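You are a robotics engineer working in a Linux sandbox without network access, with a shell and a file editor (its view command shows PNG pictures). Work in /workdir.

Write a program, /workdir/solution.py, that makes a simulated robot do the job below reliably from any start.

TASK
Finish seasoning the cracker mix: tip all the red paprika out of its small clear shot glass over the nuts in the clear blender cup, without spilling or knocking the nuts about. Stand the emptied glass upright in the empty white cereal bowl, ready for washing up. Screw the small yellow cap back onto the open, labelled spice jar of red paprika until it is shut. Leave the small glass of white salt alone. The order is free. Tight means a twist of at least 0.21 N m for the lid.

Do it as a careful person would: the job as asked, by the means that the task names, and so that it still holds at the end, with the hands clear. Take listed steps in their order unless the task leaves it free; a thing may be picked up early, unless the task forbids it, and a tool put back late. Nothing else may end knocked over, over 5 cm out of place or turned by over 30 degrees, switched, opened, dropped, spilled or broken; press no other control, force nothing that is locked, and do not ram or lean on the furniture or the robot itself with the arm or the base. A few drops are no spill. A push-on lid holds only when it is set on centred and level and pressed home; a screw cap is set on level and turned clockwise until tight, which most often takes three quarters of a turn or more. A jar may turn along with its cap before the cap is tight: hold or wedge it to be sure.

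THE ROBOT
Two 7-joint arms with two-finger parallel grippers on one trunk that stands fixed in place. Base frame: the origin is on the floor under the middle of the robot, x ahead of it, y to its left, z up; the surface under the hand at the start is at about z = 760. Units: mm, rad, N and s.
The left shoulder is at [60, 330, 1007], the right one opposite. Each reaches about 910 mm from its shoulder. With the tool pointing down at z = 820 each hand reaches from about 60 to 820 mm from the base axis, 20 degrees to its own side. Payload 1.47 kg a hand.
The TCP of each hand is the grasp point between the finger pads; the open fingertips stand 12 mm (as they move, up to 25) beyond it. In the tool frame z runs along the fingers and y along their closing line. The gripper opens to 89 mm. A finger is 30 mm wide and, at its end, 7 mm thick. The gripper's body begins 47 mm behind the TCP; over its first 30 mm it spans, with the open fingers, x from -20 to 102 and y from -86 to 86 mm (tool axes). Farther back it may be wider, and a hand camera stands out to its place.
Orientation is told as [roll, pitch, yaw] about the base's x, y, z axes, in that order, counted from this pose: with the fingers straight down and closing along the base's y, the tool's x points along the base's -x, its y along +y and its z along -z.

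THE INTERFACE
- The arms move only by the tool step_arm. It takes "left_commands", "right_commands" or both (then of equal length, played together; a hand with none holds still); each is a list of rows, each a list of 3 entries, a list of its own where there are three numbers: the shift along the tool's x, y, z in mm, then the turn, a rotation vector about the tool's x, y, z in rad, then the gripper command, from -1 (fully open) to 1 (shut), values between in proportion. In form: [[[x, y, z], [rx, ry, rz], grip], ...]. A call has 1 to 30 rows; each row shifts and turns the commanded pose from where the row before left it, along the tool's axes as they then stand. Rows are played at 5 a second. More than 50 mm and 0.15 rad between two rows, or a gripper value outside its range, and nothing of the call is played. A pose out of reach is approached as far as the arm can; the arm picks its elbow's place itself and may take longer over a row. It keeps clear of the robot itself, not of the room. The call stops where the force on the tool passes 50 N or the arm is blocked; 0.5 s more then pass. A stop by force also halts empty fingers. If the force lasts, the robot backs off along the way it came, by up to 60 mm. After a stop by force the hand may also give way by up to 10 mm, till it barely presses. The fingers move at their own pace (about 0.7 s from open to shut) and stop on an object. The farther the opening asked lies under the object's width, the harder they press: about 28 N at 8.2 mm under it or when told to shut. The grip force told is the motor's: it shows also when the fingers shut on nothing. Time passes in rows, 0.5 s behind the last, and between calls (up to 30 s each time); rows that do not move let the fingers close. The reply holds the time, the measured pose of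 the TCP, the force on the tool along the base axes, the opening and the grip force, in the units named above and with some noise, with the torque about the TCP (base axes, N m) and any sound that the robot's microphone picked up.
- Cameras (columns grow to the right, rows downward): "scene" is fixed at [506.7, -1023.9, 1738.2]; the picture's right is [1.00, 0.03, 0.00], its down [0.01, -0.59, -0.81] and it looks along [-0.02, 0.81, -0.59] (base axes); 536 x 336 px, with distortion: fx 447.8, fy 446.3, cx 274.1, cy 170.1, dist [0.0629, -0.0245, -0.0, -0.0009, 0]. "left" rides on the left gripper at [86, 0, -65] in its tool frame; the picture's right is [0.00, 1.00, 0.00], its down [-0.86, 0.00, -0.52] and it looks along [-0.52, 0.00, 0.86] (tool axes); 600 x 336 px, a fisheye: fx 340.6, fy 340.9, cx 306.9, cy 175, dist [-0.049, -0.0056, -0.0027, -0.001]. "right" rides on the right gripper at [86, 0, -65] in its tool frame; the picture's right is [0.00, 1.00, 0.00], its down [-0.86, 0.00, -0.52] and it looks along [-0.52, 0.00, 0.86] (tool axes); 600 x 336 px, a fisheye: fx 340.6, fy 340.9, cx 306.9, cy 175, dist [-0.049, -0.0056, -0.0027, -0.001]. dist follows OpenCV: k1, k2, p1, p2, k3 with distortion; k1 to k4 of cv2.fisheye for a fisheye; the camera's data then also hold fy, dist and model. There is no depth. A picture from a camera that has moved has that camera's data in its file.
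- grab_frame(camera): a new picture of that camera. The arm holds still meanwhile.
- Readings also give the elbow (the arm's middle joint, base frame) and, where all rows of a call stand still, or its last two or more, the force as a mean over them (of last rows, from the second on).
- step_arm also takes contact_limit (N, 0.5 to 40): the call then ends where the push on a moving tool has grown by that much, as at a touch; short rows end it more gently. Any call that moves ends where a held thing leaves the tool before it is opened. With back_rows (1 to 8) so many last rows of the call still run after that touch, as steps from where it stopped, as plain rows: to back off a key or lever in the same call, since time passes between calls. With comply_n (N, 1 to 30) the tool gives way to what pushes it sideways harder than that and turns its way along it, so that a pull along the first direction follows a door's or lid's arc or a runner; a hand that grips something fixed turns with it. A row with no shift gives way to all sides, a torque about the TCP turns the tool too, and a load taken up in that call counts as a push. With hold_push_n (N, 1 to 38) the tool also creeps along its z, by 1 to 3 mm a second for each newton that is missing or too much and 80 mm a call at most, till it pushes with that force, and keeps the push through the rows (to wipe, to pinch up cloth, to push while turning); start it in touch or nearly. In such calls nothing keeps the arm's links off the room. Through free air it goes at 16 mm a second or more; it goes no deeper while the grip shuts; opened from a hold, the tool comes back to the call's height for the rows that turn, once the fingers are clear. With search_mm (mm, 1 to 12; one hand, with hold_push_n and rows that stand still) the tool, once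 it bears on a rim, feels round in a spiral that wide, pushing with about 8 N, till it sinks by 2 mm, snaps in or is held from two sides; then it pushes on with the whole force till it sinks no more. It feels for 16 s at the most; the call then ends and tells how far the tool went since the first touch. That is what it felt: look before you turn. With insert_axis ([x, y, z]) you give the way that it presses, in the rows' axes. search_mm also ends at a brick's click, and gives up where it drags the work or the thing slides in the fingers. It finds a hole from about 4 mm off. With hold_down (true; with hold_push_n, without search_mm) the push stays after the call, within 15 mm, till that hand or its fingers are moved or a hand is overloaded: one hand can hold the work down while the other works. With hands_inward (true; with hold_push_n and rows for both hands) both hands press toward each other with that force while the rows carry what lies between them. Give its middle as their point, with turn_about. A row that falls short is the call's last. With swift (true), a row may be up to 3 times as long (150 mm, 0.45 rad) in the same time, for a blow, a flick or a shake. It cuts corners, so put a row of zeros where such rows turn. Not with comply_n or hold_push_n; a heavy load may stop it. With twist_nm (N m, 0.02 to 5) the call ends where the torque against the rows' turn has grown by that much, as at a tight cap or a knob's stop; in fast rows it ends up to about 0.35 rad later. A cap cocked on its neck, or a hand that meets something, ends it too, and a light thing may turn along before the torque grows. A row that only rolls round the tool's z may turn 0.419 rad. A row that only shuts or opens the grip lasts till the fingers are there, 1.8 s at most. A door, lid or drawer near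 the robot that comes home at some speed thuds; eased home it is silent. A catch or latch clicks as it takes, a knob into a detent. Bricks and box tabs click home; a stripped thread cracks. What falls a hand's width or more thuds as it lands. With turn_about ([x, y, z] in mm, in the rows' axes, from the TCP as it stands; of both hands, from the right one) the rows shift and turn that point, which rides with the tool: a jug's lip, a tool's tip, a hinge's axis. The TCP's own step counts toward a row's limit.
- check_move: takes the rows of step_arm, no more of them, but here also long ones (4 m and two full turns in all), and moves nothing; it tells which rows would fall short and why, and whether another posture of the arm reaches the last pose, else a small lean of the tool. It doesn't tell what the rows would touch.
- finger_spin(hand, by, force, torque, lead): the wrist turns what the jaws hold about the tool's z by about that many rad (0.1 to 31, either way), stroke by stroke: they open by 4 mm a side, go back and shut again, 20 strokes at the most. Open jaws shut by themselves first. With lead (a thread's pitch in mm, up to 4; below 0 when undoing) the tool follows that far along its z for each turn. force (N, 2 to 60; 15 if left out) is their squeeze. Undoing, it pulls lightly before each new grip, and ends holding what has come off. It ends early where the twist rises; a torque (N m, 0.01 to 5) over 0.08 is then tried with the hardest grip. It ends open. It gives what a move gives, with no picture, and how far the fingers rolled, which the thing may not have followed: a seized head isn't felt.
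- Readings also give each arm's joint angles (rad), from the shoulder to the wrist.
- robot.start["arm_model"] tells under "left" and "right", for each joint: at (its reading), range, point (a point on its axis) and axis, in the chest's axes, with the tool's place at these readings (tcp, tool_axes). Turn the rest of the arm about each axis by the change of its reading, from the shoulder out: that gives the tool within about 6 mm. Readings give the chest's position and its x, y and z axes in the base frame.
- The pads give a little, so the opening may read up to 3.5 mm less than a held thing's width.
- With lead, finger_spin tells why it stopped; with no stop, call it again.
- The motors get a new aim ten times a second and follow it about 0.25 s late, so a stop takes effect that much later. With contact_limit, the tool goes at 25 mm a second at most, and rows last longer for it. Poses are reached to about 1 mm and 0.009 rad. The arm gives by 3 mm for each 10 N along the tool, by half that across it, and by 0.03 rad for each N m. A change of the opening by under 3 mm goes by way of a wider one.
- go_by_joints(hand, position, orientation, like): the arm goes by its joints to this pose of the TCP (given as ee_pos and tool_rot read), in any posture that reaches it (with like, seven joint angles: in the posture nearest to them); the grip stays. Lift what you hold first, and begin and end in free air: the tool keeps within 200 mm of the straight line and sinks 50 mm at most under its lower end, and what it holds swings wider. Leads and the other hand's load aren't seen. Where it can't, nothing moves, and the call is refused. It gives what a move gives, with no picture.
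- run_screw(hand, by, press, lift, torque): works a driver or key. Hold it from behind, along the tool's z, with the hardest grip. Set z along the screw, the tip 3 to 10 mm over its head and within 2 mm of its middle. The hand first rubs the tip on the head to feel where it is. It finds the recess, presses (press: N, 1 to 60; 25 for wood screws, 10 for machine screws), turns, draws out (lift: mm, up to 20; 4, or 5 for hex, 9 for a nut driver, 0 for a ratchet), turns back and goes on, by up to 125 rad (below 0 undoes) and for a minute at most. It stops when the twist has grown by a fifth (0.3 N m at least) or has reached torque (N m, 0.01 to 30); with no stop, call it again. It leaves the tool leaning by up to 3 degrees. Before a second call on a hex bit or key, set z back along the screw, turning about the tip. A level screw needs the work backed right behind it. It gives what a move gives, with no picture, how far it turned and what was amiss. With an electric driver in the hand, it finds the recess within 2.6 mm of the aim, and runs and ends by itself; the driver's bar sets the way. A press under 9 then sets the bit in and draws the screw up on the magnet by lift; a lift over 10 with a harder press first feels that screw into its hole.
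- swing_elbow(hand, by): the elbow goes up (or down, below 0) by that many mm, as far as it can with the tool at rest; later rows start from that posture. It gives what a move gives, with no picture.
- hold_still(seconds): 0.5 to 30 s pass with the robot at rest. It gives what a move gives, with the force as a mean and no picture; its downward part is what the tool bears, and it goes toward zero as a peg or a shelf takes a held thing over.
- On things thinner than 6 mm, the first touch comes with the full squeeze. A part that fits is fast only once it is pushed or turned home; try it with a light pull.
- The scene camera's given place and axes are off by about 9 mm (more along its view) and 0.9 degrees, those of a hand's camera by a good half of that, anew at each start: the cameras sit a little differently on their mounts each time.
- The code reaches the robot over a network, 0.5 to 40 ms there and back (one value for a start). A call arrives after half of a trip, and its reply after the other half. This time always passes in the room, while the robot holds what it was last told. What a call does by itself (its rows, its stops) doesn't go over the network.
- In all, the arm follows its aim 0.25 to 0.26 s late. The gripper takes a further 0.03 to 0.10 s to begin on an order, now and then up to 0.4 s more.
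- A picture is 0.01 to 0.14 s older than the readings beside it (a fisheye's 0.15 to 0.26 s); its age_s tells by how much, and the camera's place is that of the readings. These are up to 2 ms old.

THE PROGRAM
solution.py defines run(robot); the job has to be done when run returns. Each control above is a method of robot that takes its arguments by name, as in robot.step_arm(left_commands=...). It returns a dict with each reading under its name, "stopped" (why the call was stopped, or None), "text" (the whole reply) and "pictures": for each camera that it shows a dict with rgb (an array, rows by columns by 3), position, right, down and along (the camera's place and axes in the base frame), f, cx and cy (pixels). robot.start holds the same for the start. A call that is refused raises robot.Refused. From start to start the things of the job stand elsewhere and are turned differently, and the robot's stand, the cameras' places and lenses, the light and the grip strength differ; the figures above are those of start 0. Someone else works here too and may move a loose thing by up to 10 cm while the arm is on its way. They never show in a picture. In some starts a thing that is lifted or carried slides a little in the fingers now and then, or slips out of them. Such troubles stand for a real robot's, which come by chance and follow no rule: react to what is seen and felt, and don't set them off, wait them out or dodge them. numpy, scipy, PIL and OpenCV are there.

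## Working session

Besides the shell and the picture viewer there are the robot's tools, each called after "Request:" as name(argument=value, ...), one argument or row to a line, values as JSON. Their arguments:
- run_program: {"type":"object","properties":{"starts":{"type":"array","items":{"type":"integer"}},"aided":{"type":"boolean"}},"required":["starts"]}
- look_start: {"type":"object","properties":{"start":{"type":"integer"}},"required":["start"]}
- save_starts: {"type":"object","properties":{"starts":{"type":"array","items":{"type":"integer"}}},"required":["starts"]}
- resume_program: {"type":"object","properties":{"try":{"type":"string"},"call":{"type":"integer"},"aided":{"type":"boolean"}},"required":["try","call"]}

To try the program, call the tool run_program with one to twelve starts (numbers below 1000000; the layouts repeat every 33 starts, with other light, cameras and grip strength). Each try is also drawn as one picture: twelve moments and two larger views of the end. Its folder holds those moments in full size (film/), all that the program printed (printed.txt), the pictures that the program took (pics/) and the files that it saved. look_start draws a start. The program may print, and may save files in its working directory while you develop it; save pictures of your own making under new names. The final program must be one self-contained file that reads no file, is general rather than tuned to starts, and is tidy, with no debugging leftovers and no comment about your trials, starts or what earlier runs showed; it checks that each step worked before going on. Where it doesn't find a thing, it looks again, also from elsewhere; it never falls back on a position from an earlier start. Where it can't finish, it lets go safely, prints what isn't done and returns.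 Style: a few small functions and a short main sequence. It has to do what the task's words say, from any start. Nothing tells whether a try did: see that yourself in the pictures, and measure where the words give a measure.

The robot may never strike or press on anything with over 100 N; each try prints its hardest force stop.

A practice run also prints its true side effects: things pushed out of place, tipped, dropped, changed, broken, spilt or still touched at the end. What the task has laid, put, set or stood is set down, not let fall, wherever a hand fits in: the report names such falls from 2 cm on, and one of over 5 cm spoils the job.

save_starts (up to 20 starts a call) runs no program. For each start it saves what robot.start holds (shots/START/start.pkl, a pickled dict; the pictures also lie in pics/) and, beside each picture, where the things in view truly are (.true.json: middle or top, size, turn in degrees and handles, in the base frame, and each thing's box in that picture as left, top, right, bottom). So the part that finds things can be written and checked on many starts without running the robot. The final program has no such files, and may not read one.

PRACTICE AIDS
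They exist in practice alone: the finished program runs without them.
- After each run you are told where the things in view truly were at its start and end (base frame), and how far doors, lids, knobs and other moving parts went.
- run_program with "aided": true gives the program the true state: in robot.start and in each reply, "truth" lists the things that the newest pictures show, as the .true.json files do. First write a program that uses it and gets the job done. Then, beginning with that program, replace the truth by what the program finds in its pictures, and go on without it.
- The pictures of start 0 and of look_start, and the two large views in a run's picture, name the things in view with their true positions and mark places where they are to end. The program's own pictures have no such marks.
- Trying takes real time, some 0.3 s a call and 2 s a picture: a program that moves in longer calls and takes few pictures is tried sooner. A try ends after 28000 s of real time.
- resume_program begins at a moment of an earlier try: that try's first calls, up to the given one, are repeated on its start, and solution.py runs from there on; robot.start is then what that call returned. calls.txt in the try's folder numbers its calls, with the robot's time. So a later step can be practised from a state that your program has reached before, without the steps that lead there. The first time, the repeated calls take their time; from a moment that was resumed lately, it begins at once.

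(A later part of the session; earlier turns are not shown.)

```bash
cd /workdir; ls; ls src exp tools; wc -l src/*; cat tools/mk.sh tools/fin.py tools/ed.py
```

```text
exp
pics
runs
shots
solution.py
src
src_old
start0
tools
view
exp:
deep.py
dev_keep.py
e1.py
e10.py
e11.py
e12.py
e2.py
e3.py
e4.py
e5.py
e6.py
e7.py
e8.py
e9.py
final_v1.py
final_v2.py
fits.pkl
guide.py
held.pkl
probe.py
src_seatfirst
src_v2
util.py

src:
a_head.py
b_cam.py
c_arm.py
d_see.py
dev_log.py
e_survey.py
f_glass.py
g_cap.py
h_main.py

tools:
base.py
c1.py
c2.py
c3.py
c4.py
cam.py
ed.py
fin.py
h1.py
h10.py
h2.py
h3.py
h4.py
h5.py
h6.py
h7.py
h8.py
h9.py
held.py
inhand.py
kin.py
lg.py
m1.py
mk.sh
mock.py
mont.py
plan0.py
plans.py
pourplan.py
pourplan2.py
pourplan3.py
pourplan4.py
raw.py
rep.py
summ.py
t1.py
t2.py
t3.py
t4.py
t5.py
t6.py
t7.py
t8.py
t9.py
v1.py
v10.py
v11.py
v12.py
v13.py
v14.py
v15.py
v2.py
v3.py
v4.py
v5.py
v6.py
v7.py
v8.py
v9.py
vis.py
  119 src/a_head.py
   31 src/b_cam.py
  188 src/c_arm.py
  186 src/d_see.py
   84 src/dev_log.py
   27 src/e_survey.py
  125 src/f_glass.py
  171 src/g_cap.py
   41 src/h_main.py
  972 total
#!/bin/bash
cd /workdir; cat src/a_head.py src/b_cam.py src/d_see.py src/c_arm.py src/e_survey.py src/f_glass.py src/g_cap.py src/h_main.py src/dev_log.py "$@" > solution.py
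import re
parts=['a_head','b_cam','d_see','c_arm','e_survey','f_glass','g_cap','h_main']
out=[]
for p in parts:
    lines=[l for l in open(f'/workdir/src/{p}.py').read().split('\n') if not re.match(r'\s*(note\(|SCORES|dev_trouble)',l)]
    out.append('\n'.join(lines).strip('\n'))
open('/workdir/solution.py','w').write('\n\n\n'.join(out)+'\n')
def sub(p,a,b):
    p='/workdir/src/'+p; s=open(p).read(); assert s.count(a)==1,(p,a,s.count(a)); open(p,'w').write(s.replace(a,b))
def between(p,a,b,new):
    p='/workdir/src/'+p; s=open(p).read(); i=s.index(a); j=s.index(b,i) if b else len(s); open(p,'w').write(s[:i]+new+s[j:])
```

```bash
cd /workdir; cat src/a_head.py src/b_cam.py src/d_see.py
```

```text
"""Tip the paprika over the nuts, stand its glass in the bowl and screw the cap onto the spice jar."""
import contextlib
import functools
import itertools

import cv2
import numpy as np
from scipy.optimize import least_squares
from scipy.signal import fftconvolve
from scipy.spatial.transform import Rotation

# Lengths are in mm. The place of a thing is the middle of its top, in the base frame.
COUNTER = 760.0
BOARD = COUNTER + 28
CLEAR_Z = 990.0  # a hand at this height passes over everything in the work area
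RADIUS = {"cup": 53, "paprika": 20.5, "salt": 20.5, "jar": 21.5, "cap": 19.5, "bowl": 75}
HEIGHT = {"cup": 100, "paprika": 56, "salt": 56, "jar": 100, "cap": 18, "bowl": 68}
BOWL_DEPTH = 60
GLASS_RINGS = [(20.2, 0), (15, -42)]
RINGS = {"cup": [(47, 1)], "paprika": GLASS_RINGS, "salt": GLASS_RINGS, "cap": [(18.5, -1)], "bowl": [(73.7, -1)],
         "jar": [(15.5, -1), (18, -6), (20.5, -27), (20.5, -42)]}  # radius and height over the top of the circles that show
LIKENESS = {"cap": 0.35, "bowl": 0.32, "cup": 0.25, "salt": 0.26, "paprika": 0.23, "jar": 0.17}  # least score; plainest first
HELD_RINGS = {"paprika": [(19.2, 0), (15.3, -37)], "cap": [(18.4, -0.5), (19, -17.5)]}
STIFFNESS = {"paprika": (0.008, 0.01, 0.05, 0.1), "cap": (0.003, 0.02, 0.05, 0.4)}  # against slides: up, out, across, turning
TIGHT = 0.21  # N m
MAST = np.array([-115.0, 0.0, 0.0])  # the pole on the robot's trunk
UP = np.array([0.0, 0.0, 1.0])
FINGERS_DOWN = np.diag([-1.0, 1.0, -1.0])
POUR, STAND, SHUT = "tip the paprika over the nuts", "stand the glass in the bowl", "screw the cap tight"


class Trouble(Exception):
    """A step did not work."""


class NoWay(Trouble):
    """The robot refused a move, and nothing has moved."""


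# ---------------------------------------------------------------- geometry

def heading(azimuth):
    return np.array([np.cos(azimuth), np.sin(azimuth), 0.0])


def wrap(angle):
    return (angle + np.pi) % (2 * np.pi) - np.pi


def level(pos, z):
    return np.r_[pos[:2], z]


def apart(a, b):
    return np.hypot(*(a - b)[:2])


def tool(azimuth, lean=0.0):
    """Tool axes with the camera on the side of azimuth and the fingers leaning out that way (below 0: away from it)."""
    return Rotation.from_euler("ZY", [azimuth, -lean]).as_matrix() @ np.diag([1.0, -1.0, -1.0])


@functools.cache
def hand_points(opening):
    """Points on the fingers, links, body and camera of a hand, in tool axes."""
    half = opening / 2
    boxes = [(-23, 23, -50, 50, -55, -47), (-59, -35, -19, 19, -121, -77),
             (77, 111, -14, 14, -95, -61), (37, 85, -6, 6, -120, -88)]
    for x, y, back, front in ((29, 53, -80, -60), (35, 53, -120, -85), (38, 48, -150, -120), (42, 50, -260, -150)):
        boxes += [(-x, x, 10 - y, y - 10, back, front), (10 - x, x - 10, -y, y, back, front)]
    for s in (1, -1):
        boxes += [(-16, 16, s * half, s * (half + 7), 10, 22), (-16, 16, s * half, s * (half + 14), -28, 10)]
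        boxes += [(-8, 8, s * (half + y), s * (half + y), z - 8, z) for y, z in ((24, -29), (36, -38), (48, -47))]
    grids = [[np.linspace(a, b, 2 + int(abs(b - a) / 12)) for a, b in np.reshape(box, (3, 2))] for box in boxes]
    return np.array([point for grid in grids for point in itertools.product(*grid)])


def clearance(points, things, ignore):
    """The least distance of the points from the things, each taken as an upright cylinder."""
    least = np.inf
    for name in things.keys() - set(ignore):
        offset = points - things[name]
        beside, above = np.hypot(offset[:, 0], offset[:, 1]) - RADIUS[name], offset[:, 2]
        gap = np.where((beside > 0) & (above > 0), np.hypot(beside, above), np.maximum(beside, above))
        least = min(least, gap.min())
    return least


def forward(model, angles):
    """TCP, tool axes, joint places and joint axes in the chest's frame, for a stack of postures."""
    rot, shift = np.tile(np.eye(3), (len(angles), 1, 1)), np.zeros((len(angles), 3))
    places, axes = [], []
    for point, axis, turn in zip(model["point"], np.array(model["axis"]), (angles - model["at"]).T):
        places.append(rot @ point + shift)
        axes.append(rot @ axis)
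        rot = rot @ Rotation.from_rotvec(turn[:, None] * axis).as_matrix()
        shift = places[-1] - rot @ point
    return rot @ model["tcp"] + shift, rot @ np.transpose(model["tool_axes"]), np.stack(places, 1), np.stack(axes, 1)


def easy_posture(model, pos, rot):
    """The least strained posture for a pose in the chest's frame: its strain, joint angles and joint places."""
    low, high = np.transpose(model["range"])
    angles = np.random.default_rng(0).uniform([-1.5, -0.5, -1, 0.5, -2.5, 0, -2.5], [1.5, 1, 1, 2.5, 2.5, 2, 2.5], (200, 7))
    for _ in range(40):
        tcp, axes, places, hinges = forward(model, angles)
        error = np.c_[pos - tcp, 200 * Rotation.from_matrix(rot @ axes.transpose(0, 2, 1)).as_rotvec()]
        slope = np.concatenate([np.cross(hinges, tcp[:, None] - places), 200 * hinges], 2)
        step = (slope @ np.linalg.solve(slope.transpose(0, 2, 1) @ slope + 100 * np.eye(6), error[..., None]))[..., 0]
        step /= np.maximum(1, np.abs(step).max(1, keepdims=True) / 0.3)
        angles = np.clip(angles + step, low + 0.05, high - 0.05)
    near_limits = np.maximum(0, 0.5 - np.minimum(angles - low, high - angles)).sum(1)
    low_wrist = np.maximum(0, -140 - places[:, 4, 2])
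    strain = 4 * near_limits + low_wrist / 20 + angles[:, 2] ** 2 + 0.1 * np.abs(angles[:, 4]) - places[:, 3, 2] / 300
    strain[np.linalg.norm(error, axis=1) > 1] = np.inf
    best = strain.argmin()
    return strain[best], angles[best], places[best]


# ---------------------------------------------------------------- cameras

def remount(picture, mount):
    """The picture with its camera shifted (mm) and turned (mrad) on the mount."""
    axes = np.stack([picture["right"], picture["down"], picture["along"]], 1)
    right, down, along = (axes @ Rotation.from_rotvec(mount[3:] / 1000).as_matrix()).T
    return dict(picture, position=picture["position"] + axes @ mount[:3], right=right, down=down, along=along)


def bend(picture, angle):
    return np.polyval([*picture["dist"][::-1], 1], angle ** 2)


def project(picture, points):
    offset = points - picture["position"]
    x, y, z = offset @ picture["right"], offset @ picture["down"], offset @ picture["along"]
    radius = np.hypot(x, y) + 1e-9
    angle = np.arctan2(radius, z)
    scale = angle * bend(picture, np.minimum(angle, 1.2)) / radius
    return np.stack([picture["cx"] + picture["f"] * x * scale, picture["cy"] + picture["fy"] * y * scale], -1)


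def rays(picture, pixels):
    x, y = (pixels[:, 0] - picture["cx"]) / picture["f"], (pixels[:, 1] - picture["cy"]) / picture["fy"]
    angle = radius = np.hypot(x, y) + 1e-9
    for _ in range(6):
        angle = radius / bend(picture, angle)
    local = np.c_[x * np.sin(angle) / radius, y * np.sin(angle) / radius, np.cos(angle)]
    return local @ np.stack([picture["right"], picture["down"], picture["along"]])


def blank_out(picture, points):
    """The picture with the outline of the points marked as hidden."""
    outline = cv2.convexHull(project(picture, points).astype(np.int32))
    return dict(picture, free=cv2.fillConvexPoly(picture["free"].copy(), outline, 0))


def without_hand(picture, pos, rot, opening, loaded):
    """The picture with the fingers, and what they hold, marked as hidden."""
    picture = dict(picture, free=np.full(picture["rgb"].shape[:2], 255, np.uint8))
    points = hand_points(int(opening))
    points = points[points[:, 2] > -46]
    for part in [np.r_[points, [[25, 0, 25]]]] if loaded else [points[points[:, 1] > 0], points[points[:, 1] < 0]]:
        picture = blank_out(picture, pos + part @ rot.T)
    return dict(picture, free=cv2.erode(picture["free"], np.ones((5, 5), np.uint8), borderValue=0))


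def plane(low, high, z, step):
    """A level grid of points."""
    x, y = np.meshgrid(np.arange(low[0], high[0], step), np.arange(low[1], high[1], step), indexing="ij")
    return np.stack([x, y, np.full_like(x, z)], -1)


def sample(picture, points):
    """The picture's colours at a grid of points in space, and which of them are in sight."""
    pixels = project(picture, points).astype(np.float32)
    return (cv2.remap(picture["rgb"].astype(np.float32), pixels, None, cv2.INTER_LINEAR),
            cv2.remap(picture["free"], pixels, None, cv2.INTER_NEAREST) > 0)


def wood_grain(picture):
    """Marks in the counter's grain: their places, their descriptors and their pixels."""
    grid = plane(picture["position"] - 330, picture["position"] + 330, COUNTER, 1.0)
    colours, seen = sample(picture, grid)
    grey = np.log(colours.mean(-1) + 20)
    grey = np.clip(128 + 500 * (grey - cv2.GaussianBlur(grey, (0, 0), 12)), 0, 255).astype(np.uint8)
    finder = cv2.SIFT_create(3000, contrastThreshold=0.02, enable_precise_upscale=True)
    marks, descriptors = finder.detectAndCompute(grey, cv2.erode(seen.astype(np.uint8), np.ones((15, 15), np.uint8)))
    places = grid[0, 0] + np.array([[*mark.pt[::-1], 0] for mark in marks])
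    return places, descriptors, project(picture, places)


def calibrate(pictures):
    """The camera's shift and turn on its mount that make the pictures agree on the counter's grain."""
    marks, pairs = [wood_grain(picture) for picture in pictures], []
    for i, j in itertools.combinations(range(len(pictures)), 2):
        matches = np.array([(a.queryIdx, a.trainIdx) for a, b in cv2.BFMatcher().knnMatch(marks[i][1], marks[j][1], 2)
                            if a.distance < 0.8 * b.distance and apart(marks[i][0][a.queryIdx], marks[j][0][a.trainIdx]) < 40])
        if len(matches):
            pairs.append((i, j, marks[i][2][matches[:, 0]], marks[j][2][matches[:, 1]]))

    def on_counter(picture, pixels):
        ways = rays(picture, pixels)
        return picture["position"][:2] + ways[:, :2] * (COUNTER - picture["position"][2]) / ways[:, 2:]

    def misfit(mount, tolerance):
        moved = [remount(picture, mount) for picture in pictures]
        gaps = np.concatenate([on_counter(moved[i], a) - on_counter(moved[j], b) for i, j, a, b in pairs]) / tolerance
        squares = (gaps ** 2).sum(1, keepdims=True) + 1e-9
        return np.r_[(gaps * np.sqrt(np.log1p(squares) / squares)).ravel(), mount / [4, 4, 4, 10, 10, 10]]

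    mount = np.zeros(6)
    for tolerance in (5, 2, 0.7):
        mount = least_squares(misfit, mount, args=(tolerance,)).x
    return mount


def edges(colours, blur):
    """Edges as complex numbers of doubled angle, so that light to dark and dark to light count alike."""
    shades = cv2.GaussianBlur(np.log(colours.astype(np.float32) + 25), (0, 0), blur)
    slope = cv2.Sobel(shades, -1, 0, 1, scale=1 / 8) + 1j * cv2.Sobel(shades, -1, 1, 0, scale=1 / 8)
    return (slope ** 2).mean(-1) / ((np.abs(slope) ** 2).mean(-1) + 0.035 ** 2)


def offsets(grid, reach):
    """The steps of the grid up to reach, as complex numbers."""
    step = grid[1, 0, 0] - grid[0, 0, 0]
    span = step * np.arange(-int(reach / step), int(reach / step) + 1)
    return span[:, None] + 1j * span + 1e-9


def ring_map(pictures, grid, radius):
    """How well the pictures together show a level circle round each point of the grid."""
    offset = offsets(grid, radius + 4)
    band = np.exp(-0.5 * ((np.abs(offset) - radius) / 1.2) ** 2)
    found, views = 0, 0
    for picture in pictures:
        colours, seen = sample(picture, grid)
        found, views = found + seen * edges(colours, 0.8), views + seen
    along = fftconvolve(found, band * (offset.conj() / np.abs(offset)) ** 2, "same").real
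    return along / (fftconvolve(views, band, "same") + 0.3 * len(pictures) ** 0.5 * band.sum())


def tint_map(pictures, grid, radius):
    """The shares of red, green and blue round each point of the grid, and the brightness."""
    disc = 1.0 * (np.abs(offsets(grid, radius)) < radius)
    total, views = 0, 0
    for picture in pictures:
        colours, seen = sample(picture, grid)
        total, views = total + seen[..., None] * colours, views + seen
    mean = (cv2.filter2D(total, -1, disc) + 1) / (cv2.filter2D(views.astype(np.float32), -1, disc)[..., None] + 1)
    return *np.moveaxis(mean / mean.sum(-1, keepdims=True), -1, 0), mean.mean(-1)


def likeness(pictures, name, grid):
    """How much the circles in the pictures look as if the top of the thing were at each point of the grid."""
    return np.mean([ring_map(pictures, grid + height * UP, radius) for radius, height in RINGS[name]], 0)


def colour_match(pictures, name, grid):
    """From 0 to 1, how well the colour suits the thing: yellow for the cap, light for the nuts, white for the salt alone."""
    if name == "cap":
        red, green, blue, _ = tint_map(pictures, grid, 14)
        return np.clip((green - blue - 0.1) / 0.1, 0, 1)
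    if name == "cup":
        return np.clip(tint_map(pictures, grid - 15 * UP, 25)[3] / 70, 0, 1)
    if name in ("paprika", "salt"):
        red, green, blue, _ = tint_map(pictures, grid - 40 * UP, 8)
        white = np.clip((0.16 - red + blue) / 0.06, 0, 1)
        return white if name == "salt" else 1 - white
    return 1


def find_all(pictures):
    """The places of the things in the work area. Each one that is found is blanked out, as it hides what is behind it."""
    things = {}
    for name, least in LIKENESS.items():
        supports = (COUNTER,) if name in ("jar", "bowl") else (COUNTER, BOARD)
        grids = np.array([plane((170, -620), (960, 500), support + HEIGHT[name], 1.5) for support in supports])
        score = np.array([likeness(pictures, name, grid) * colour_match(pictures, name, grid) for grid in grids])
        score *= np.abs(grids[..., 0] - 565) < 365
        for other, place in things.items():
            score *= np.linalg.norm((grids - place)[..., :2], axis=-1) > RADIUS[name] + RADIUS[other] - 6
        SCORES[name] = round(float(score.max()), 2)
        if score.max() > least:
            things[name] = grids.reshape(-1, 3)[score.argmax()]
            body = things[name] + [(RADIUS[name] + 4) * heading(turn) - drop * UP
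                                   for turn in np.arange(0, 6.3, 0.4) for drop in (0, HEIGHT[name])]
            pictures = [blank_out(picture, body) for picture in pictures]
    return things
SCORES = {}


def locate(pictures, name, near, reach):
    """The best place for a thing within reach of near, and its likeness there."""
    margin = reach + RADIUS[name] + 6
    grid = plane(near - margin, near + margin, near[2], 0.5 if margin < 80 else 1.0)
    score = likeness(pictures, name, grid) * (np.linalg.norm(grid - near, axis=-1) < reach)
    return grid.reshape(-1, 3)[score.argmax()], score.max()


def glass_axes(lean):
    """For a thing that is upright when the tool has this lean: its up and its outward direction in tool axes."""
    return np.array([[np.sin(lean), 0 * lean, -np.cos(lean)], [np.cos(lean), 0 * lean, np.sin(lean)]])


def fit_held(picture, pos, rot, name, top, lean):
    """Where a held thing has slid to between the fingers: its top in tool axes, and the lean that stands it upright."""
    field = edges(picture["rgb"], 1.2).astype(np.complex64)[..., None].view(np.float32)
    turns = np.linspace(0, 2 * np.pi, 60, endpoint=False)[:, None]
    ways, best = np.r_[glass_axes(lean), [[0, 1, 0]]], np.zeros(4)

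    def scores(slides):
        tops = top + slides[:, None, :3] @ ways
        up, out = glass_axes(lean + slides[:, 3]).transpose(0, 2, 1)[:, :, None]
        score = -np.linalg.norm(slides * STIFFNESS[name], axis=1)
        for radius, height in HELD_RINGS[name]:
            ring = tops + height * up + radius * (np.cos(turns) * out + np.sin(turns) * [0, 1, 0])
            pixels = project(picture, pos + ring @ rot.T).astype(np.float32)
            across = (np.roll(pixels, 1, 1) - np.roll(pixels, -1, 1)) @ [1, 1j]
            found = cv2.remap(field, pixels, None, cv2.INTER_LINEAR) @ [1, 1j]
            score += (found * (across / np.abs(across)) ** 2).real.mean(1) / len(HELD_RINGS[name])
        return score

    for spans, counts in (((13, 8, 1.5, 0.6), (13, 15, 5, 25)), ((2, 1, 0.4, 0.05), (7, 7, 3, 7))):
        slides = best + np.array(list(itertools.product(*(np.linspace(-s, s, n) for s, n in zip(spans, counts)))))
        best = slides[np.concatenate([scores(part) for part in np.array_split(slides, 20)]).argmax()]
    return (top + best[:3] @ ways) * [1, 0, 1], lean + best[3]


def redness_inside(picture, pos, rot, top, lean):
    """By how much the reddest spot along the bottom and the pouring side of the held glass is redder than the wood around."""
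    colours = cv2.GaussianBlur(picture["rgb"].astype(np.float32), (0, 0), 1) + 10
    redness = np.log(colours[..., 0] / colours[..., 1])
    strip = plane((-21, -8), (21, 8), 0, 0.25)
    mouth = top + strip[..., :1] * glass_axes(lean)[1] + strip[..., 1:2] * [0, 1, 0]
    return sample(dict(picture, rgb=redness), pos + mouth @ rot.T)[0].max() - np.median(redness[picture["free"] > 0])
```

```bash
cd /workdir; cat src/c_arm.py src/e_survey.py
```

```text
# ---------------------------------------------------------------- the arms

class Arm:
    """One arm with its gripper and camera. Both arms share the newest readings."""

    def __init__(self, robot, name, readings):
        self.robot, self.name, self.readings = robot, name, readings
        self.side = 1 if name == "left" else -1
        self.model = robot.start["arm_model"][name]
        self.chest = np.array(robot.start["chest position"])
        self.shoulder = self.chest + self.model["point"][0]
        self.command = -1.0
        self.mount = None
        self.load = self.source = self.top = self.lean = None

    def read(self, key):
        return np.array(self.readings[f"{self.name}_{key}"], float)

    @property
    def pos(self):
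        return self.read("ee_pos")

    @property
    def rot(self):
        return Rotation.from_euler("xyz", self.read("tool_rot")).as_matrix() @ FINGERS_DOWN

    def bearing(self, pos):
        return np.arctan2(*(pos - self.shoulder)[1::-1])

    def posture(self, pos, rot):
        return easy_posture(self.model, pos - self.chest, rot)[1]

    def wrist(self, pos, rot):
        """Where the wrist joint is when the arm stretches out to a pose."""
        behind = pos - 247 * rot[:, 2]
        across = rot[:, :2] @ rot[:, :2].T @ (behind - self.shoulder)
        return behind - 76 * across / np.linalg.norm(across)

    def slack(self, pos, rot):
        """How much farther the arm could stretch at a pose."""
        return 649 - np.linalg.norm(self.wrist(pos, rot) - self.shoulder)

    def room(self, poses, opening, things, floor, ignore=()):
        """The least distance of hand and wrist from the things at these poses; none if the hand dips under floor."""
        hand = np.concatenate([pos + hand_points(opening) @ rot.T for pos, rot in poses])
        if hand[:, 2].min() < floor:
            return -np.inf
        wrists = np.array([self.wrist(*pose) for pose in poses])
        return min(clearance(hand, things, ignore), clearance(wrists, things, ignore) - 55)

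    def call(self, control, **arguments):
        try:
            self.readings.update(getattr(self.robot, control)(**arguments))
        except self.robot.Refused as refusal:
            raise NoWay(f"{control} was refused: {refusal}") from None
        return self.readings["stopped"]

    def rows(self, poses, step, turn):
        pos, rot, rows = self.pos, self.rot, []
        for goal, axes in poses:
            spin = Rotation.from_matrix(rot.T @ axes).as_rotvec()
            count = int(max(np.linalg.norm(goal - pos) / step, np.linalg.norm(spin) / turn)) + 1
            for _ in range(count):
                rows.append([(rot.T @ (goal - pos) / count).tolist(), (spin / count).tolist(), self.command])
                rot = rot @ Rotation.from_rotvec(spin / count).as_matrix()
            pos = goal
        return rows

    def play(self, rows, **options):
        """Play rows; tell why they were stopped, if they were."""
        for first in range(0, len(rows), 30):
            if self.call("step_arm", **{f"{self.name}_commands": rows[first:first + 30]}, **options):
                break
        return self.readings["stopped"]

    def can_follow(self, poses):
        rows = self.rows(poses, 400, 1.0)
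        return "every row is in reach" in self.robot.check_move(**{f"{self.name}_commands": rows})["text"]

    def move(self, *poses, step=35, turn=0.14, within=6, **options):
        """Go through the poses in straight lines and make sure of arriving."""
        goal, axes = poses[-1]
        for way in (poses, poses[-1:], poses[-1:]):
            if self.play(self.rows(way, step, turn), **options):
                raise Trouble(f"the {self.name} arm was stopped: {self.readings['stopped']}")
            miss = max(np.linalg.norm(goal - self.pos), 100 * Rotation.from_matrix(self.rot.T @ axes).magnitude())
            if miss < within or miss > 20:
                break
        if miss > within + 2.5:
            raise Trouble(f"the {self.name} arm fell {miss:.0f} mm short")

    def near_body(self, pos):
        """The point at travelling height on the way from the shoulder to pos where the arm can swing freely."""
        out = self.shoulder + min(apart(pos, self.shoulder), 600) * heading(self.bearing(pos))
        return level(out, max(pos[2], CLEAR_Z))

    def swing(self, pos, rot, like):
        if self.call("go_by_joints", hand=self.name, position=pos.tolist(), like=like.tolist(),
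                     orientation=Rotation.from_matrix(rot @ FINGERS_DOWN).as_euler("xyz").tolist()):
            raise Trouble(f"the {self.name} arm was stopped: {self.readings['stopped']}")

    def travel(self, pos, rot, like=None):
        """Rise, and swing by the joints to a pose at travelling height; if no way is found, by a point ahead of the shoulder."""
        if np.linalg.norm(self.near_body(self.pos) - self.pos) > 25:
            self.move((level(self.pos, max(self.pos[2], CLEAR_Z)), self.rot), (self.near_body(self.pos), self.rot), within=55)
        try:
            self.swing(pos, rot, self.posture(pos, rot) if like is None else like)
        except NoWay:
            if like is not None:
                raise
            ahead = self.shoulder + [400, 0, 60], tool(0)
            self.swing(*ahead, self.posture(*ahead))
            self.swing(pos, rot, self.posture(pos, rot))

    def approach(self, pos, azimuth, lean=0.0):
        """Come to a pose from above, by way of an untwisted posture with the fingers down."""
        self.travel(self.near_body(pos), tool(azimuth))
        self.move((level(pos, max(pos[2], CLEAR_Z - 30)), tool(azimuth, lean)), (pos, tool(azimuth, lean)))

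    def park(self):
        home = np.array([320.0, 540 * self.side, 1080])
        if np.linalg.norm(home - self.pos) > 20:
            self.travel(home, tool(self.bearing(home)))

    def open(self, width):
        self.command = 1 - 2 * width / 89
        self.play([[[0, 0, 0], [0, 0, 0], self.command]])

    def holds(self, name):
        return self.command == 1 and abs(self.read("grip_width") - (2 * RADIUS[name] - 1)) < 4

    def grip(self, name):
        self.open(0)
        if not self.holds(name):
            raise Trouble(f"the fingers missed the {name}")

    def take(self, name, place, azimuth, lean, z):
        """Grip a thing and lift it."""
        self.grip(name)
        self.load, self.top, self.lean = name, self.rot.T @ (place - self.pos), lean
        self.source = place - HEIGHT[name] * UP, azimuth, lean
        self.move((level(self.pos, z), self.rot), step=15)
        self.check_load()

    def check_load(self):
        """Make sure that the hand still has its load and see how that sits in the fingers; give the picture."""
        picture = self.look()
        if not self.holds(self.load):
            raise Trouble(f"the {self.load} slipped out of the fingers")
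        self.top, self.lean = fit_held(picture, self.pos, self.rot, self.load, self.top, self.lean)
        return picture

    def has_paprika(self):
        return redness_inside(self.check_load(), self.pos, self.rot, self.top, self.lean) > 0.16

    def resting_pose(self, spot, azimuth, lean):
        """The pose with this heading and lean that puts the load's foot on a spot."""
        rot = tool(azimuth, lean)
        return spot - rot @ (self.top - HEIGHT[self.load] * glass_axes(self.lean)[0]), rot

    def touch_down(self, z, limit):
        if not self.play(self.rows([(level(self.pos, z), self.rot)], 1.5, 0.1), contact_limit=limit) or not self.holds(self.load):
            raise Trouble(f"the {self.load} did not come to rest in the hand")

    def set_down(self, pos, rot):
        """Lower the load toward a pose until it stands, and let go."""
        self.move((pos + 28 * UP, rot), step=20, within=1)
        self.touch_down(pos[2] - 15, 3)
        note("set down", (self.pos - pos).round(1))
        self.open(57)
        self.load = None

    def put_back(self):
        """Stand the load where it came from, as upright as the arm's reach lets it be."""
        spot, azimuth, first_lean = self.source
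        poses = [self.resting_pose(spot, azimuth, lean) for lean in np.linspace(self.lean, first_lean, 8)]
        pos, rot = next((pose for pose in poses if self.slack(*pose) > 10), poses[-1])
        over = level(self.pos, max(self.pos[2], CLEAR_Z - 20))
        self.move((over, self.rot), (over, rot), (level(pos, CLEAR_Z - 20), rot), step=25, within=15)
        self.set_down(pos, rot)

    def look(self):
        self.call("hold_still", seconds=0.5)
        picture = self.robot.grab_frame(camera=self.name)["pictures"][self.name]
        picture = picture if self.mount is None else remount(picture, self.mount)
        return without_hand(picture, self.pos, self.rot, self.read("grip_width"), self.command == 1)


def survey(arms, attempt):
    """Look at the whole work area with both hands, from other places at each attempt, and find the things."""
    views = ((480, 115, 1080, -np.pi, 0), (420, -20, 1100, -np.pi / 2, 0), (330, 120, 1100, -0.7, 0.4),
             (360, 290, 1080, 0.3, 0.35), (720, 65, 1040, -0.2, 0.7), (610, 195, 1040, np.pi / 2, 0))
    shift, pictures = min(attempt, 1) * 35 * heading(2.4 * attempt), []
    arms[1].park()
    for arm in arms:
        taken = []
        for x, y, z, azimuth, lean in views:
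            arm.travel(shift + [x, 55 + arm.side * y, z], tool(arm.side * azimuth, lean))
            taken.append(arm.look())
        arm.park()
        if arm.mount is None:
            arm.mount = calibrate(taken)
            taken = [remount(picture, arm.mount) for picture in taken]
        pictures += taken
    return find_all(pictures)


def sight(arm, name, near, allowed=12):
    """The place of a thing in a new picture, if it is no farther than allowed from where it was."""
    place, score = locate([arm.look()], name, near, allowed + 30)
    if score < LIKENESS[name] or apart(place, near) > allowed:
        raise Trouble(f"the {name} is not where it should be")
    return place
```

```bash
cd /workdir; cat src/f_glass.py
```

```text
# ---------------------------------------------------------------- the paprika glass

def gripping_poses(glass, azimuth, lean):
    """The hand where its camera looks into the glass, straight over the grip, and at the grip, clear of the board."""
    pos, rot = level(glass - 7 * heading(azimuth), max(glass[2] - 5, BOARD + 29)), tool(azimuth, lean)
    return [(level(pos - 37 * heading(azimuth), glass[2] + 57), rot), (level(pos, glass[2] + 52), rot), (pos, rot)]


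def plan_glass_grip(arms, things):
    """The arm, heading and lean that reach the glass with the most room; a lean of 55 degrees suits the pouring best."""
    options = []
    for arm, azimuth, lean in itertools.product(arms, np.radians(np.arange(-90, 91, 3)), (45, 50, 55, 60)):
        poses = gripping_poses(things["paprika"], azimuth, np.radians(lean))
        slack = arm.slack(*poses[2])
        if slack > -1 and (room := arm.room(poses, 54, things, BOARD, ignore=["paprika"])) > -5:
            score = min(slack, room, 22) - 0.8 * abs(lean - 55) - 3 * abs(azimuth - arm.bearing(poses[2][0]))
            options.append((score, arm, azimuth, np.radians(lean)))
    if not options:
        raise Trouble("no hand can get at the paprika glass")
    return max(options, key=lambda option: option[0])[1:]


def pick_glass(arms, things):
    """Grip the glass by its rim and lift it; tell the arm."""
    arm, *grip = plan_glass_grip(arms, things)
    note("grip", arm.name, np.degrees(grip).round())
    arm.open(54)
    arm.approach(gripping_poses(things["paprika"], *grip)[0][0] + 90 * UP - 30 * heading(grip[0]), *grip)
    things["paprika"] = sight(arm, "paprika", things["paprika"])
    arm.move(gripping_poses(things["paprika"], *grip)[0], step=25, within=1.5)
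    things["paprika"] = sight(arm, "paprika", things["paprika"], allowed=5)
    arm.move(*gripping_poses(things["paprika"], *grip)[1:], step=10, within=1, contact_limit=8)
    arm.take("paprika", things["paprika"], *grip, CLEAR_Z - 20)
    if arm.top[0] < -9:
        raise Trouble("the glass has slid to the edge of the fingers")
    return arm


def tipping_poses(arm, cup, azimuth, last, back):
    """The hand's poses that tip the glass toward the wrist, between the fingers, with its lip low over the cup."""
    lip, hand, poses = arm.top + 19 * glass_axes(arm.lean)[1], hand_points(40), []
    floor = np.where(hand[:, 2] > -30, cup[2] + 7, BOARD + 21)  # for the fingers, and for the rest of the hand
    for angle, over, beyond in ((75, 55, -70), (85, 28, -25), (95, 15, 0), (105, 14, 10 - back / 3), (120, 14, 10 - back / 2),
                                (132, 16, 10 - back * 0.8), (last, 16, 10 - back)):
        rot = tool(azimuth + np.pi, arm.lean - np.radians(angle))
        pos = cup + over * UP + beyond * heading(azimuth) - rot @ lip
        poses.append((level(pos, max(pos[2], (floor - hand @ rot[2]).max())), rot))
    return poses


def plan_pour(arm, things):
    """The way to the cup and the steepest tipping over it that the arm has room for."""
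    cup, bearing = things["cup"], arm.bearing(things["cup"])
    stage = arm.near_body(cup - 110 * heading(bearing))
    azimuths = bearing + arm.side * np.radians([35, -35, 20, -20, 50, -50, 0])
    for last, back, azimuth in itertools.product((150, 143, 137), (0, 9, 18, 27), azimuths):
        tipping = tipping_poses(arm, cup, azimuth, last, back)
        coming = [(stage, tool(bearing)), (stage, tool(azimuth + np.pi))]
        if arm.room(tipping, 40, things, BOARD, ignore=["paprika"]) > 5 and arm.can_follow(coming + tipping):
            note("pour az", last, back, np.degrees(azimuth - bearing).round())
            return coming, tipping
    raise Trouble("the glass cannot be tipped over the cup")


def pour(arm, things):
    """Tip the glass over the middle of the cup, again if it turned in the fingers or some stays in it; tell if it is empty."""
    for _ in range(3):
        bearing = arm.bearing(things["cup"])
        arm.move((level(things["cup"] - 110 * heading(bearing), CLEAR_Z), tool(bearing, np.radians(33))), step=25, turn=0.1)
        things["cup"] = sight(arm, "cup", things["cup"], allowed=110)
        arm.check_load()
        coming, tipping = plan_pour(arm, things)
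        arm.move(*coming, step=25)
        arm.move(tipping[0], step=20, turn=0.06, within=2)
        sight(arm, "cup", things["cup"], allowed=7)
        arm.move(tipping[1], step=20, turn=0.06, within=2)
        arm.move(*tipping[2:], step=6, turn=0.025)
        arm.call("hold_still", seconds=2)
        arm.move(*tipping[-2::-1], *coming[::-1], step=25, turn=0.1)
        if not arm.has_paprika() and tipping[-1][1][2] @ glass_axes(arm.lean)[0] < np.cos(np.radians(120)):
            return True
    return not arm.has_paprika()


def standing_pose(arm, bowl, azimuth):
    """The pose that puts the held glass's foot in the middle of the bowl, as upright as the bowl's rim lets it be."""
    for lean in arm.lean - np.radians(np.arange(20)):
        pos, rot = arm.resting_pose(bowl - BOWL_DEPTH * UP, azimuth, lean)
        hand = pos + hand_points(57) @ rot.T - bowl
        if hand[np.abs(np.hypot(hand[:, 0], hand[:, 1]) - RADIUS["bowl"]) < 8, 2].min() > 5:
            break
    return pos, rot


def plan_standing(arm, things):
    """The heading for setting the glass into the bowl, and a pose that looks into the bowl."""
    options = []
    for azimuth in np.radians(np.arange(-120, 121, 15)):
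        pos, rot = standing_pose(arm, things["bowl"], azimuth)
        view = level(pos - 110 * heading(azimuth), CLEAR_Z), tool(azimuth, np.radians(33))
        folded = min(apart(arm.wrist(*pose), arm.shoulder) for pose in (view, (pos, rot))) - 200
        room = min(arm.room([(pos, rot)], 57, things, BOARD, ignore=["bowl", "paprika"]), arm.slack(pos, rot), folded, 40)
        options.append((room - 5 * abs(azimuth - arm.bearing(pos)), azimuth, [view, (pos + 90 * UP, rot), (pos, rot)]))
    for _, azimuth, way in sorted(options, key=lambda option: -option[0])[:6]:
        if arm.can_follow(way):
            return azimuth, way[0]
    raise Trouble("the hand cannot get into the bowl")


def stand_in_bowl(arm, things):
    arm.move(plan_standing(arm, things)[1])
    things["bowl"] = sight(arm, "bowl", things["bowl"], allowed=110)
    azimuth, view = plan_standing(arm, things)
    pos, rot = standing_pose(arm, things["bowl"], azimuth)
    arm.move((pos + 90 * UP, rot), step=25)
    things["bowl"] = sight(arm, "bowl", things["bowl"])
    arm.check_load()
    arm.set_down(*standing_pose(arm, things["bowl"], azimuth))
    arm.move((arm.pos + 60 * UP, arm.rot), (view[0] + 40 * heading(azimuth), view[1]), step=20)
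    standing = things["bowl"] + (HEIGHT["paprika"] - BOWL_DEPTH) * UP
    things["paprika"], score = locate([arm.look()], "paprika", standing, 25)
    if score < 0.3:
        raise Trouble("the glass does not stand upright in the bowl")
```

```bash
cd /workdir; cat src/g_cap.py src/h_main.py src/dev_log.py
```

```text
# ---------------------------------------------------------------- the cap and the jar

def holding_poses(jar, azimuth):
    """The holding hand over, before and round the jar, nearly level and low enough to leave room for the other."""
    return [(jar + over * UP - short * heading(azimuth), tool(azimuth, np.radians(lean)))
            for over, short, lean in ((110, 60, 55), (10, 37, 80), (-46, 12, 80))]


def stroke(capper, jar, azimuth):
    """First and last heading of a clockwise stroke that keeps clear of the holding hand and of the wrist's limit."""
    limit = wrap(capper.bearing(jar) + np.pi - azimuth)
    if limit > 0:
        return azimuth + min(0.5, limit - 0.3), azimuth - 0.5
    return azimuth + 0.5, azimuth + max(-0.5, limit + 0.3)


def plan_jar_hold(arms, things):
    """The ways to hold the jar, best first: the holding arm, the capping arm, and the holder's heading and posture."""
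    jar, options = things["jar"], []
    for (holder, capper), slant in itertools.product((arms, arms[::-1]), np.radians(np.arange(0, 111, 10))):
        azimuth = -holder.side * slant
        pos, rot = holding_poses(jar, azimuth)[2]
        first, last = stroke(capper, jar, azimuth)
        if capper.slack(level(jar, CLEAR_Z), tool(0)) < 10 or first - last < 0.4:
            continue
        strain, angles, places = easy_posture(holder.model, pos - holder.chest, rot)
        forearm = holder.chest + np.linspace(places[3], places[4], 6)
        room = min(clearance(pos + hand_points(65) @ rot.T, things, ["jar", "cap"]), clearance(forearm, things, []) - 55,
                   *(min(apart(point, MAST) - 110, apart(point, capper.shoulder) - 160) for point in forearm))
        if room > 8 and np.isfinite(strain):
            options.append((strain + max(0, 1 - room / 40) - (first - last), holder, capper, azimuth, angles))
    return [option[1:] for option in sorted(options, key=lambda option: option[0])]


def pick_cap(arm, things):
    bearing, over = arm.bearing(things["cap"]), 7 * UP

    def room(azimuth):
        pose = things["cap"] + over, tool(azimuth)
        return min(arm.room([pose], 62, things, COUNTER, ignore=["cap"]), 30) - 3 * abs(azimuth - bearing)

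    azimuth = max(bearing + np.radians(np.arange(-120, 121, 10)), key=room)
    rot = tool(azimuth)
    arm.open(62)
    arm.travel(level(things["cap"], CLEAR_Z), rot)
    things["cap"] = sight(arm, "cap", things["cap"])
    arm.move((things["cap"] + 60 * UP, rot), within=1.5)
    things["cap"] = sight(arm, "cap", things["cap"], allowed=5)
    arm.move((things["cap"] + over, rot), step=15, within=1, contact_limit=8)
    arm.take("cap", things["cap"], azimuth, 0.0, 930)


def hold_jar(arm, holds, things):
    """Close the hand round the jar in the first of the holds that the arm gets to; tell its heading."""
    arm.open(65)
    for azimuth, posture in holds:
        poses = holding_poses(things["jar"], azimuth)
        with contextlib.suppress(Trouble):
            arm.travel(*poses[0], like=posture)
            if arm.can_follow(poses[1:]):
                break
        note("  no hold at", np.degrees(azimuth).round())
    else:
        raise Trouble("the holding hand cannot get at the jar")
    note("holder", arm.name, np.degrees(azimuth).round(), posture.round(1))
    things["jar"] = sight(arm, "jar", things["jar"])
    arm.move(holding_poses(things["jar"], azimuth)[1], step=25, within=1.5)
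    sight(arm, "jar", things["jar"], allowed=6)
    arm.move(holding_poses(things["jar"], azimuth)[2], step=15, within=1, contact_limit=8)
    arm.grip("jar")
    return azimuth


def release_jar(arm, jar, azimuth):
    """Let go and leave the way the hand came, or straight up where the other arm is in that way; see that the cap is on."""
    arm.open(65)
    back = holding_poses(jar, azimuth)[1::-1]
    up = [(jar + 35 * UP, tool(azimuth, 1.2)), (level(jar, CLEAR_Z), tool(azimuth, 0.7))]
    note("way out", arm.can_follow(back), arm.can_follow(up))
    arm.move(*(back if arm.can_follow(back) else up), step=20)
    sight(arm, "cap", jar + 4 * UP)


def cap_height(arm, jar):
    """How far the held cap's top is over the jar's mouth."""
    return (arm.pos + arm.rot @ arm.top - jar)[2]


def seat_cap(arm, jar, azimuth):
    """Set the cap level onto the neck, feeling round for it if it lands on the rim; tell where the neck is."""
    arm.move((level(jar, CLEAR_Z), tool(azimuth)), step=25, within=1.5)
    jar = (jar + sight(arm, "jar", jar, allowed=5)) / 2
    arm.move((jar + 60 * UP, tool(azimuth)), step=25)
    arm.check_load()
    rot = tool(azimuth, arm.lean if abs(arm.lean) > 0.09 else 0)
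    arm.move((jar + 27 * UP - rot @ arm.top, rot), step=15, within=0.7)
    arm.touch_down(arm.pos[2] - 30, 4)
    note("touch", arm.pos - jar, cap_height(arm, jar))
    if cap_height(arm, jar) > 13:
        arm.play([[[0, 0, 0], [0, 0, 0], 1]] * 5, hold_push_n=8, search_mm=4)
        note("search", arm.pos - jar, cap_height(arm, jar), arm.readings["stopped"])
    if cap_height(arm, jar) > 13:
        raise Trouble("the cap does not go over the neck")
    return (jar + level(arm.pos + arm.rot @ arm.top, jar[2])) / 2


def regrip(arm, jar, azimuth):
    arm.open(50)
    arm.move((jar + 12 * UP, tool(azimuth)), within=1.5)
    arm.grip("cap")


def turn_cap(arm, jar, start, end, angle, **options):
    """Turn the cap in strokes from one heading to another until it stops or has gone by angle; tell how far it went."""
    count, turned = int(abs(start - end) / 0.1) + 1, 0
    while turned < angle:
        regrip(arm, jar, start)
        stopped = arm.play([[[0, 0, 0], [0, 0, (start - end) / count], 1]] * count, **options)
        turned += Rotation.from_matrix(tool(start).T @ arm.rot).magnitude()
        if stopped:
            break
    return turned


def twist(capper, holder):
    """The clockwise torque on the cap, as the mean of what the two hands feel."""
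    capper.call("hold_still", seconds=0.5)
    return (capper.read("torque")[2] - holder.read("torque")[2]) / 2


def tighten(capper, holder):
    """Turn on in small steps until the twist is well over what counts as tight; tell the twist."""
    rest, felt = np.mean([twist(capper, holder) for _ in range(3)]), [0]
    while len(felt) < 14 and np.mean(felt[-2:]) < TIGHT + 0.09:
        capper.play([[[0, 0, 0], [0, 0, 0.04], 1]])
        felt.append(twist(capper, holder) - rest)
    note("tighten", round(rest, 2), np.round(felt, 2), capper.read("torque"), holder.read("torque"))
    return np.mean(felt[-2:])


def screw_cap(capper, holder, azimuth, jar):
    first, last = stroke(capper, jar, azimuth)
    jar = seat_cap(capper, jar, first)
    capper.load = None
    turned = turn_cap(capper, jar, first, last, 12, hold_push_n=5, twist_nm=0.18)
    regrip(capper, jar, first)
    capper.top, capper.lean = fit_held(capper.look(), capper.pos, capper.rot, "cap", np.array([0, 0, 8.0]), 0.0)
    note("turned", np.degrees(turned).round(), cap_height(capper, jar), capper.lean)
    if turned < 2 or cap_height(capper, jar) > 9 or tighten(capper, holder) < TIGHT + 0.03:
        turn_cap(capper, jar, last, first, turned + 1)
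        capper.load = "cap"
        raise Trouble("the cap did not take the thread")
    capper.open(60)


def close_jar(arms, things, to_do):
    options = plan_jar_hold(arms, things)
    if not options:
        raise Trouble("the hands cannot get at the jar together")
    holder, capper = options[0][:2]
    pick_cap(capper, things)
    waiting = np.array([470, np.clip(things["jar"][1] + 250 * capper.side, -300, 520), CLEAR_Z])
    aside = waiting, tool(capper.bearing(waiting))
    capper.move(aside, step=25)
    azimuth = hold_jar(holder, [option[2:] for option in options if option[0] is holder], things)
    screw_cap(capper, holder, azimuth, things["jar"])
    to_do.remove(SHUT)
    capper.move((level(capper.pos, CLEAR_Z), capper.rot), aside, step=25)
    release_jar(holder, things["jar"], azimuth)


# ---------------------------------------------------------------- the job

def let_go(arms):
    """Put back what the hands carry, open them and draw them out of the way, the upper hand first."""
    for arm in sorted(arms, key=lambda arm: -arm.pos[2]):
        with contextlib.suppress(Trouble):
            if arm.load and arm.holds(arm.load):
                arm.put_back()
            elif arm.command == 1:
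                arm.open(60)
            arm.load = None
            arm.park()


def season(arms, things, to_do):
    arm = pick_glass(arms, things)
    if POUR in to_do and pour(arm, things):
        to_do.remove(POUR)
    stand_in_bowl(arm, things)
    to_do.remove(STAND)


def run(robot):
    readings = dict(robot.start)
    arms = [Arm(robot, name, readings) for name in ("left", "right")]
    to_do, things, surveys = [POUR, STAND, SHUT], None, itertools.count()
    for job, goal, needed in ((season, STAND, {"paprika", "salt", "cup", "bowl"}), (close_jar, SHUT, {"cap", "jar"})):
        for _ in range(4):
            if goal not in to_do:
                break
            try:
                things = things or survey(arms, next(surveys))
                if missing := needed - things.keys():
                    raise Trouble(f"not found: {', '.join(sorted(missing))}")
                job(arms, things, to_do)
            except Trouble as trouble:
                print(f"Trouble: {trouble}")
                dev_trouble(arms)
                things = None
            let_go(arms)
    print(f"Not done: {', '.join(to_do)}" if to_do else "Done")


# ---- development wrapper
import pickle, sys, time, traceback
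np.set_printoptions(suppress=True,linewidth=200,precision=2)
LOG=[]; TRUTH={}; NOW=[0]; GUIDE=False
NAMES={'paprika glass':'paprika','blender cup':'cup','spice jar':'jar','lid':'cap','cereal bowl':'bowl','salt glass':'salt'}
def note(*a): print(f'[{NOW[0]:.0f}]',*a)
def note_truth(r):
    NOW[0]=r.get('time_s') or NOW[0]
    for t in r.get('truth',[]):
        if t['name'] in NAMES and 'centre' in t: TRUTH[NAMES[t['name']]]=dict(t,time=NOW[0])
        if t['name']=='bowl': TRUTH['bowl']=dict(t,centre=[t['top'][0],t['top'][1],794],tilt=0,time=NOW[0])
def true_top(n): return np.array(TRUTH[n]['centre'],float)+HEIGHT[n]/2*UP if n in TRUTH else np.full(3,np.nan)
def stack(f,n=5):
    tag=[]
    while f and len(tag)<n:
        if not f.f_code.co_name.startswith('dev_'): tag.append(f.f_code.co_name)
        f=f.f_back
    return tag
_call=Arm.call
def dev_call(self,control,**k):
    r=_call(self,control,**k); note_truth(self.readings); self.readings.pop('truth',None)
    if self.load and control=='step_arm':
        t=TRUTH.get(self.load); o=f"true {self.rot.T@(np.array(t['centre'])-self.pos)} tilt {t['tilt']}" if t and t['time']==NOW[0] else ''
        note('   .',f'tool {np.degrees(np.arccos(min(1,-self.rot[2,2]))):.0f}','w',self.read('grip_width'),'f',self.read('finger_force'),o)
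    return r
Arm.call=dev_call
_look=Arm.look
def dev_look(self):
    got=[]; robot=self.robot
    class Tap:
        Refused=robot.Refused
        def __getattr__(s,n): return getattr(robot,n)
        def grab_frame(s,**k): got.append(robot.grab_frame(**k)); return got[0]
    self.robot=Tap()
    try: p=_look(self)
    finally: self.robot=robot
    note_truth(got[0]); raw=got[0]['pictures'][self.name]
    LOG.append(dict(tag=stack(sys._getframe(1)),hand=self.name,pic=dict(raw,rgb=cv2.imencode('.png',raw['rgb'])[1]),mount=self.mount,pos=self.pos,rot=self.rot,width=float(self.read('grip_width')),loaded=self.command==1,load=self.load,top=self.top,lean=self.lean,truth={k:dict(v) for k,v in TRUTH.items()},time=NOW[0]))
    return p
Arm.look=dev_look
_locate=locate
def dev_locate(pictures,name,near,reach):
    place,score=_locate(pictures,name,near,reach); tag=stack(sys._getframe(1))
    LOG[-1].update(name=name,near=near,reach=reach,place=place,score=score)
    n='paprika' if name=='salt' else name
    note(f'#{len(LOG)-1} locate',name,tag[:2],f'score {score:.2f} shift {apart(place,near):.1f} err',(place-true_top(n))[:2])
    if GUIDE and (apart(place,true_top(n))>3 or score<0.15) and apart(near,true_top(n))<reach+2: note('   GUIDED'); return level(true_top(n),near[2]),1
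    return place,score
locate=dev_locate
_find_all=find_all
def dev_find_all(pictures):
    th=_find_all(pictures)
    note('missing',{n:s for n,s in SCORES.items() if n not in th}) if len(th)<6 else 0
    note('found',{n:(SCORES[n],(p-true_top(n)).round(1).tolist() if TRUTH else p.tolist()) for n,p in th.items()})
    for n in TRUTH if GUIDE else []:
        if n not in th or np.linalg.norm(th[n]-true_top(n))>6: note('   GUIDED',n); th[n]=true_top(n)
    return th
find_all=dev_find_all
_fit=fit_held
def dev_fit(picture,pos,rot,name,top,lean):
    t,l=_fit(picture,pos,rot,name,top,lean); o=''
    if name in TRUTH: o=f"true {rot.T@(np.array(TRUTH[name]['centre'])-pos)} tilt {TRUTH[name]['tilt']} tool {np.degrees(np.arccos(min(1,-rot[2,2]))):.0f}"
    note(f'#{len(LOG)-1} held',name,'centre',t-HEIGHT[name]/2*glass_axes(l)[0],f'lean {np.degrees(l):.0f}',o); return t,l
fit_held=dev_fit
_red_share=redness_inside
def dev_red(*a):
    r=_red_share(*a); note(f'red {r:.4f}'); return r
redness_inside=dev_red
def dev_trouble(arms):
    e=sys.exc_info()[1]; rd=arms[0].readings
    note('at',[f.name+':'+str(f.lineno) for f in traceback.extract_tb(e.__traceback__) if not f.name.startswith('dev_')][1:],[l[:250] for l in rd['text'].split('\n') if not l.startswith(('left_','right_','chest','time_s','truth'))][:6])
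    note([(a.pos,a.read('grip_width'),a.read('joint angles')) for a in arms],{k:(v['centre'],v['tilt']) for k,v in TRUTH.items()})
_run=run
def run(robot):
    note_truth(robot.start)
    import io
    out=io.StringIO()
    try:
        with contextlib.redirect_stdout(out): _run(robot)
    finally:
        pickle.dump(LOG,open('log.pkl','wb')); open('full.txt','w').write(out.getvalue())
        print('\n'.join(l[:260] for l in out.getvalue().split('\n') if any(k in l for k in ('Trouble','one','] at','missing','way out'))))
```

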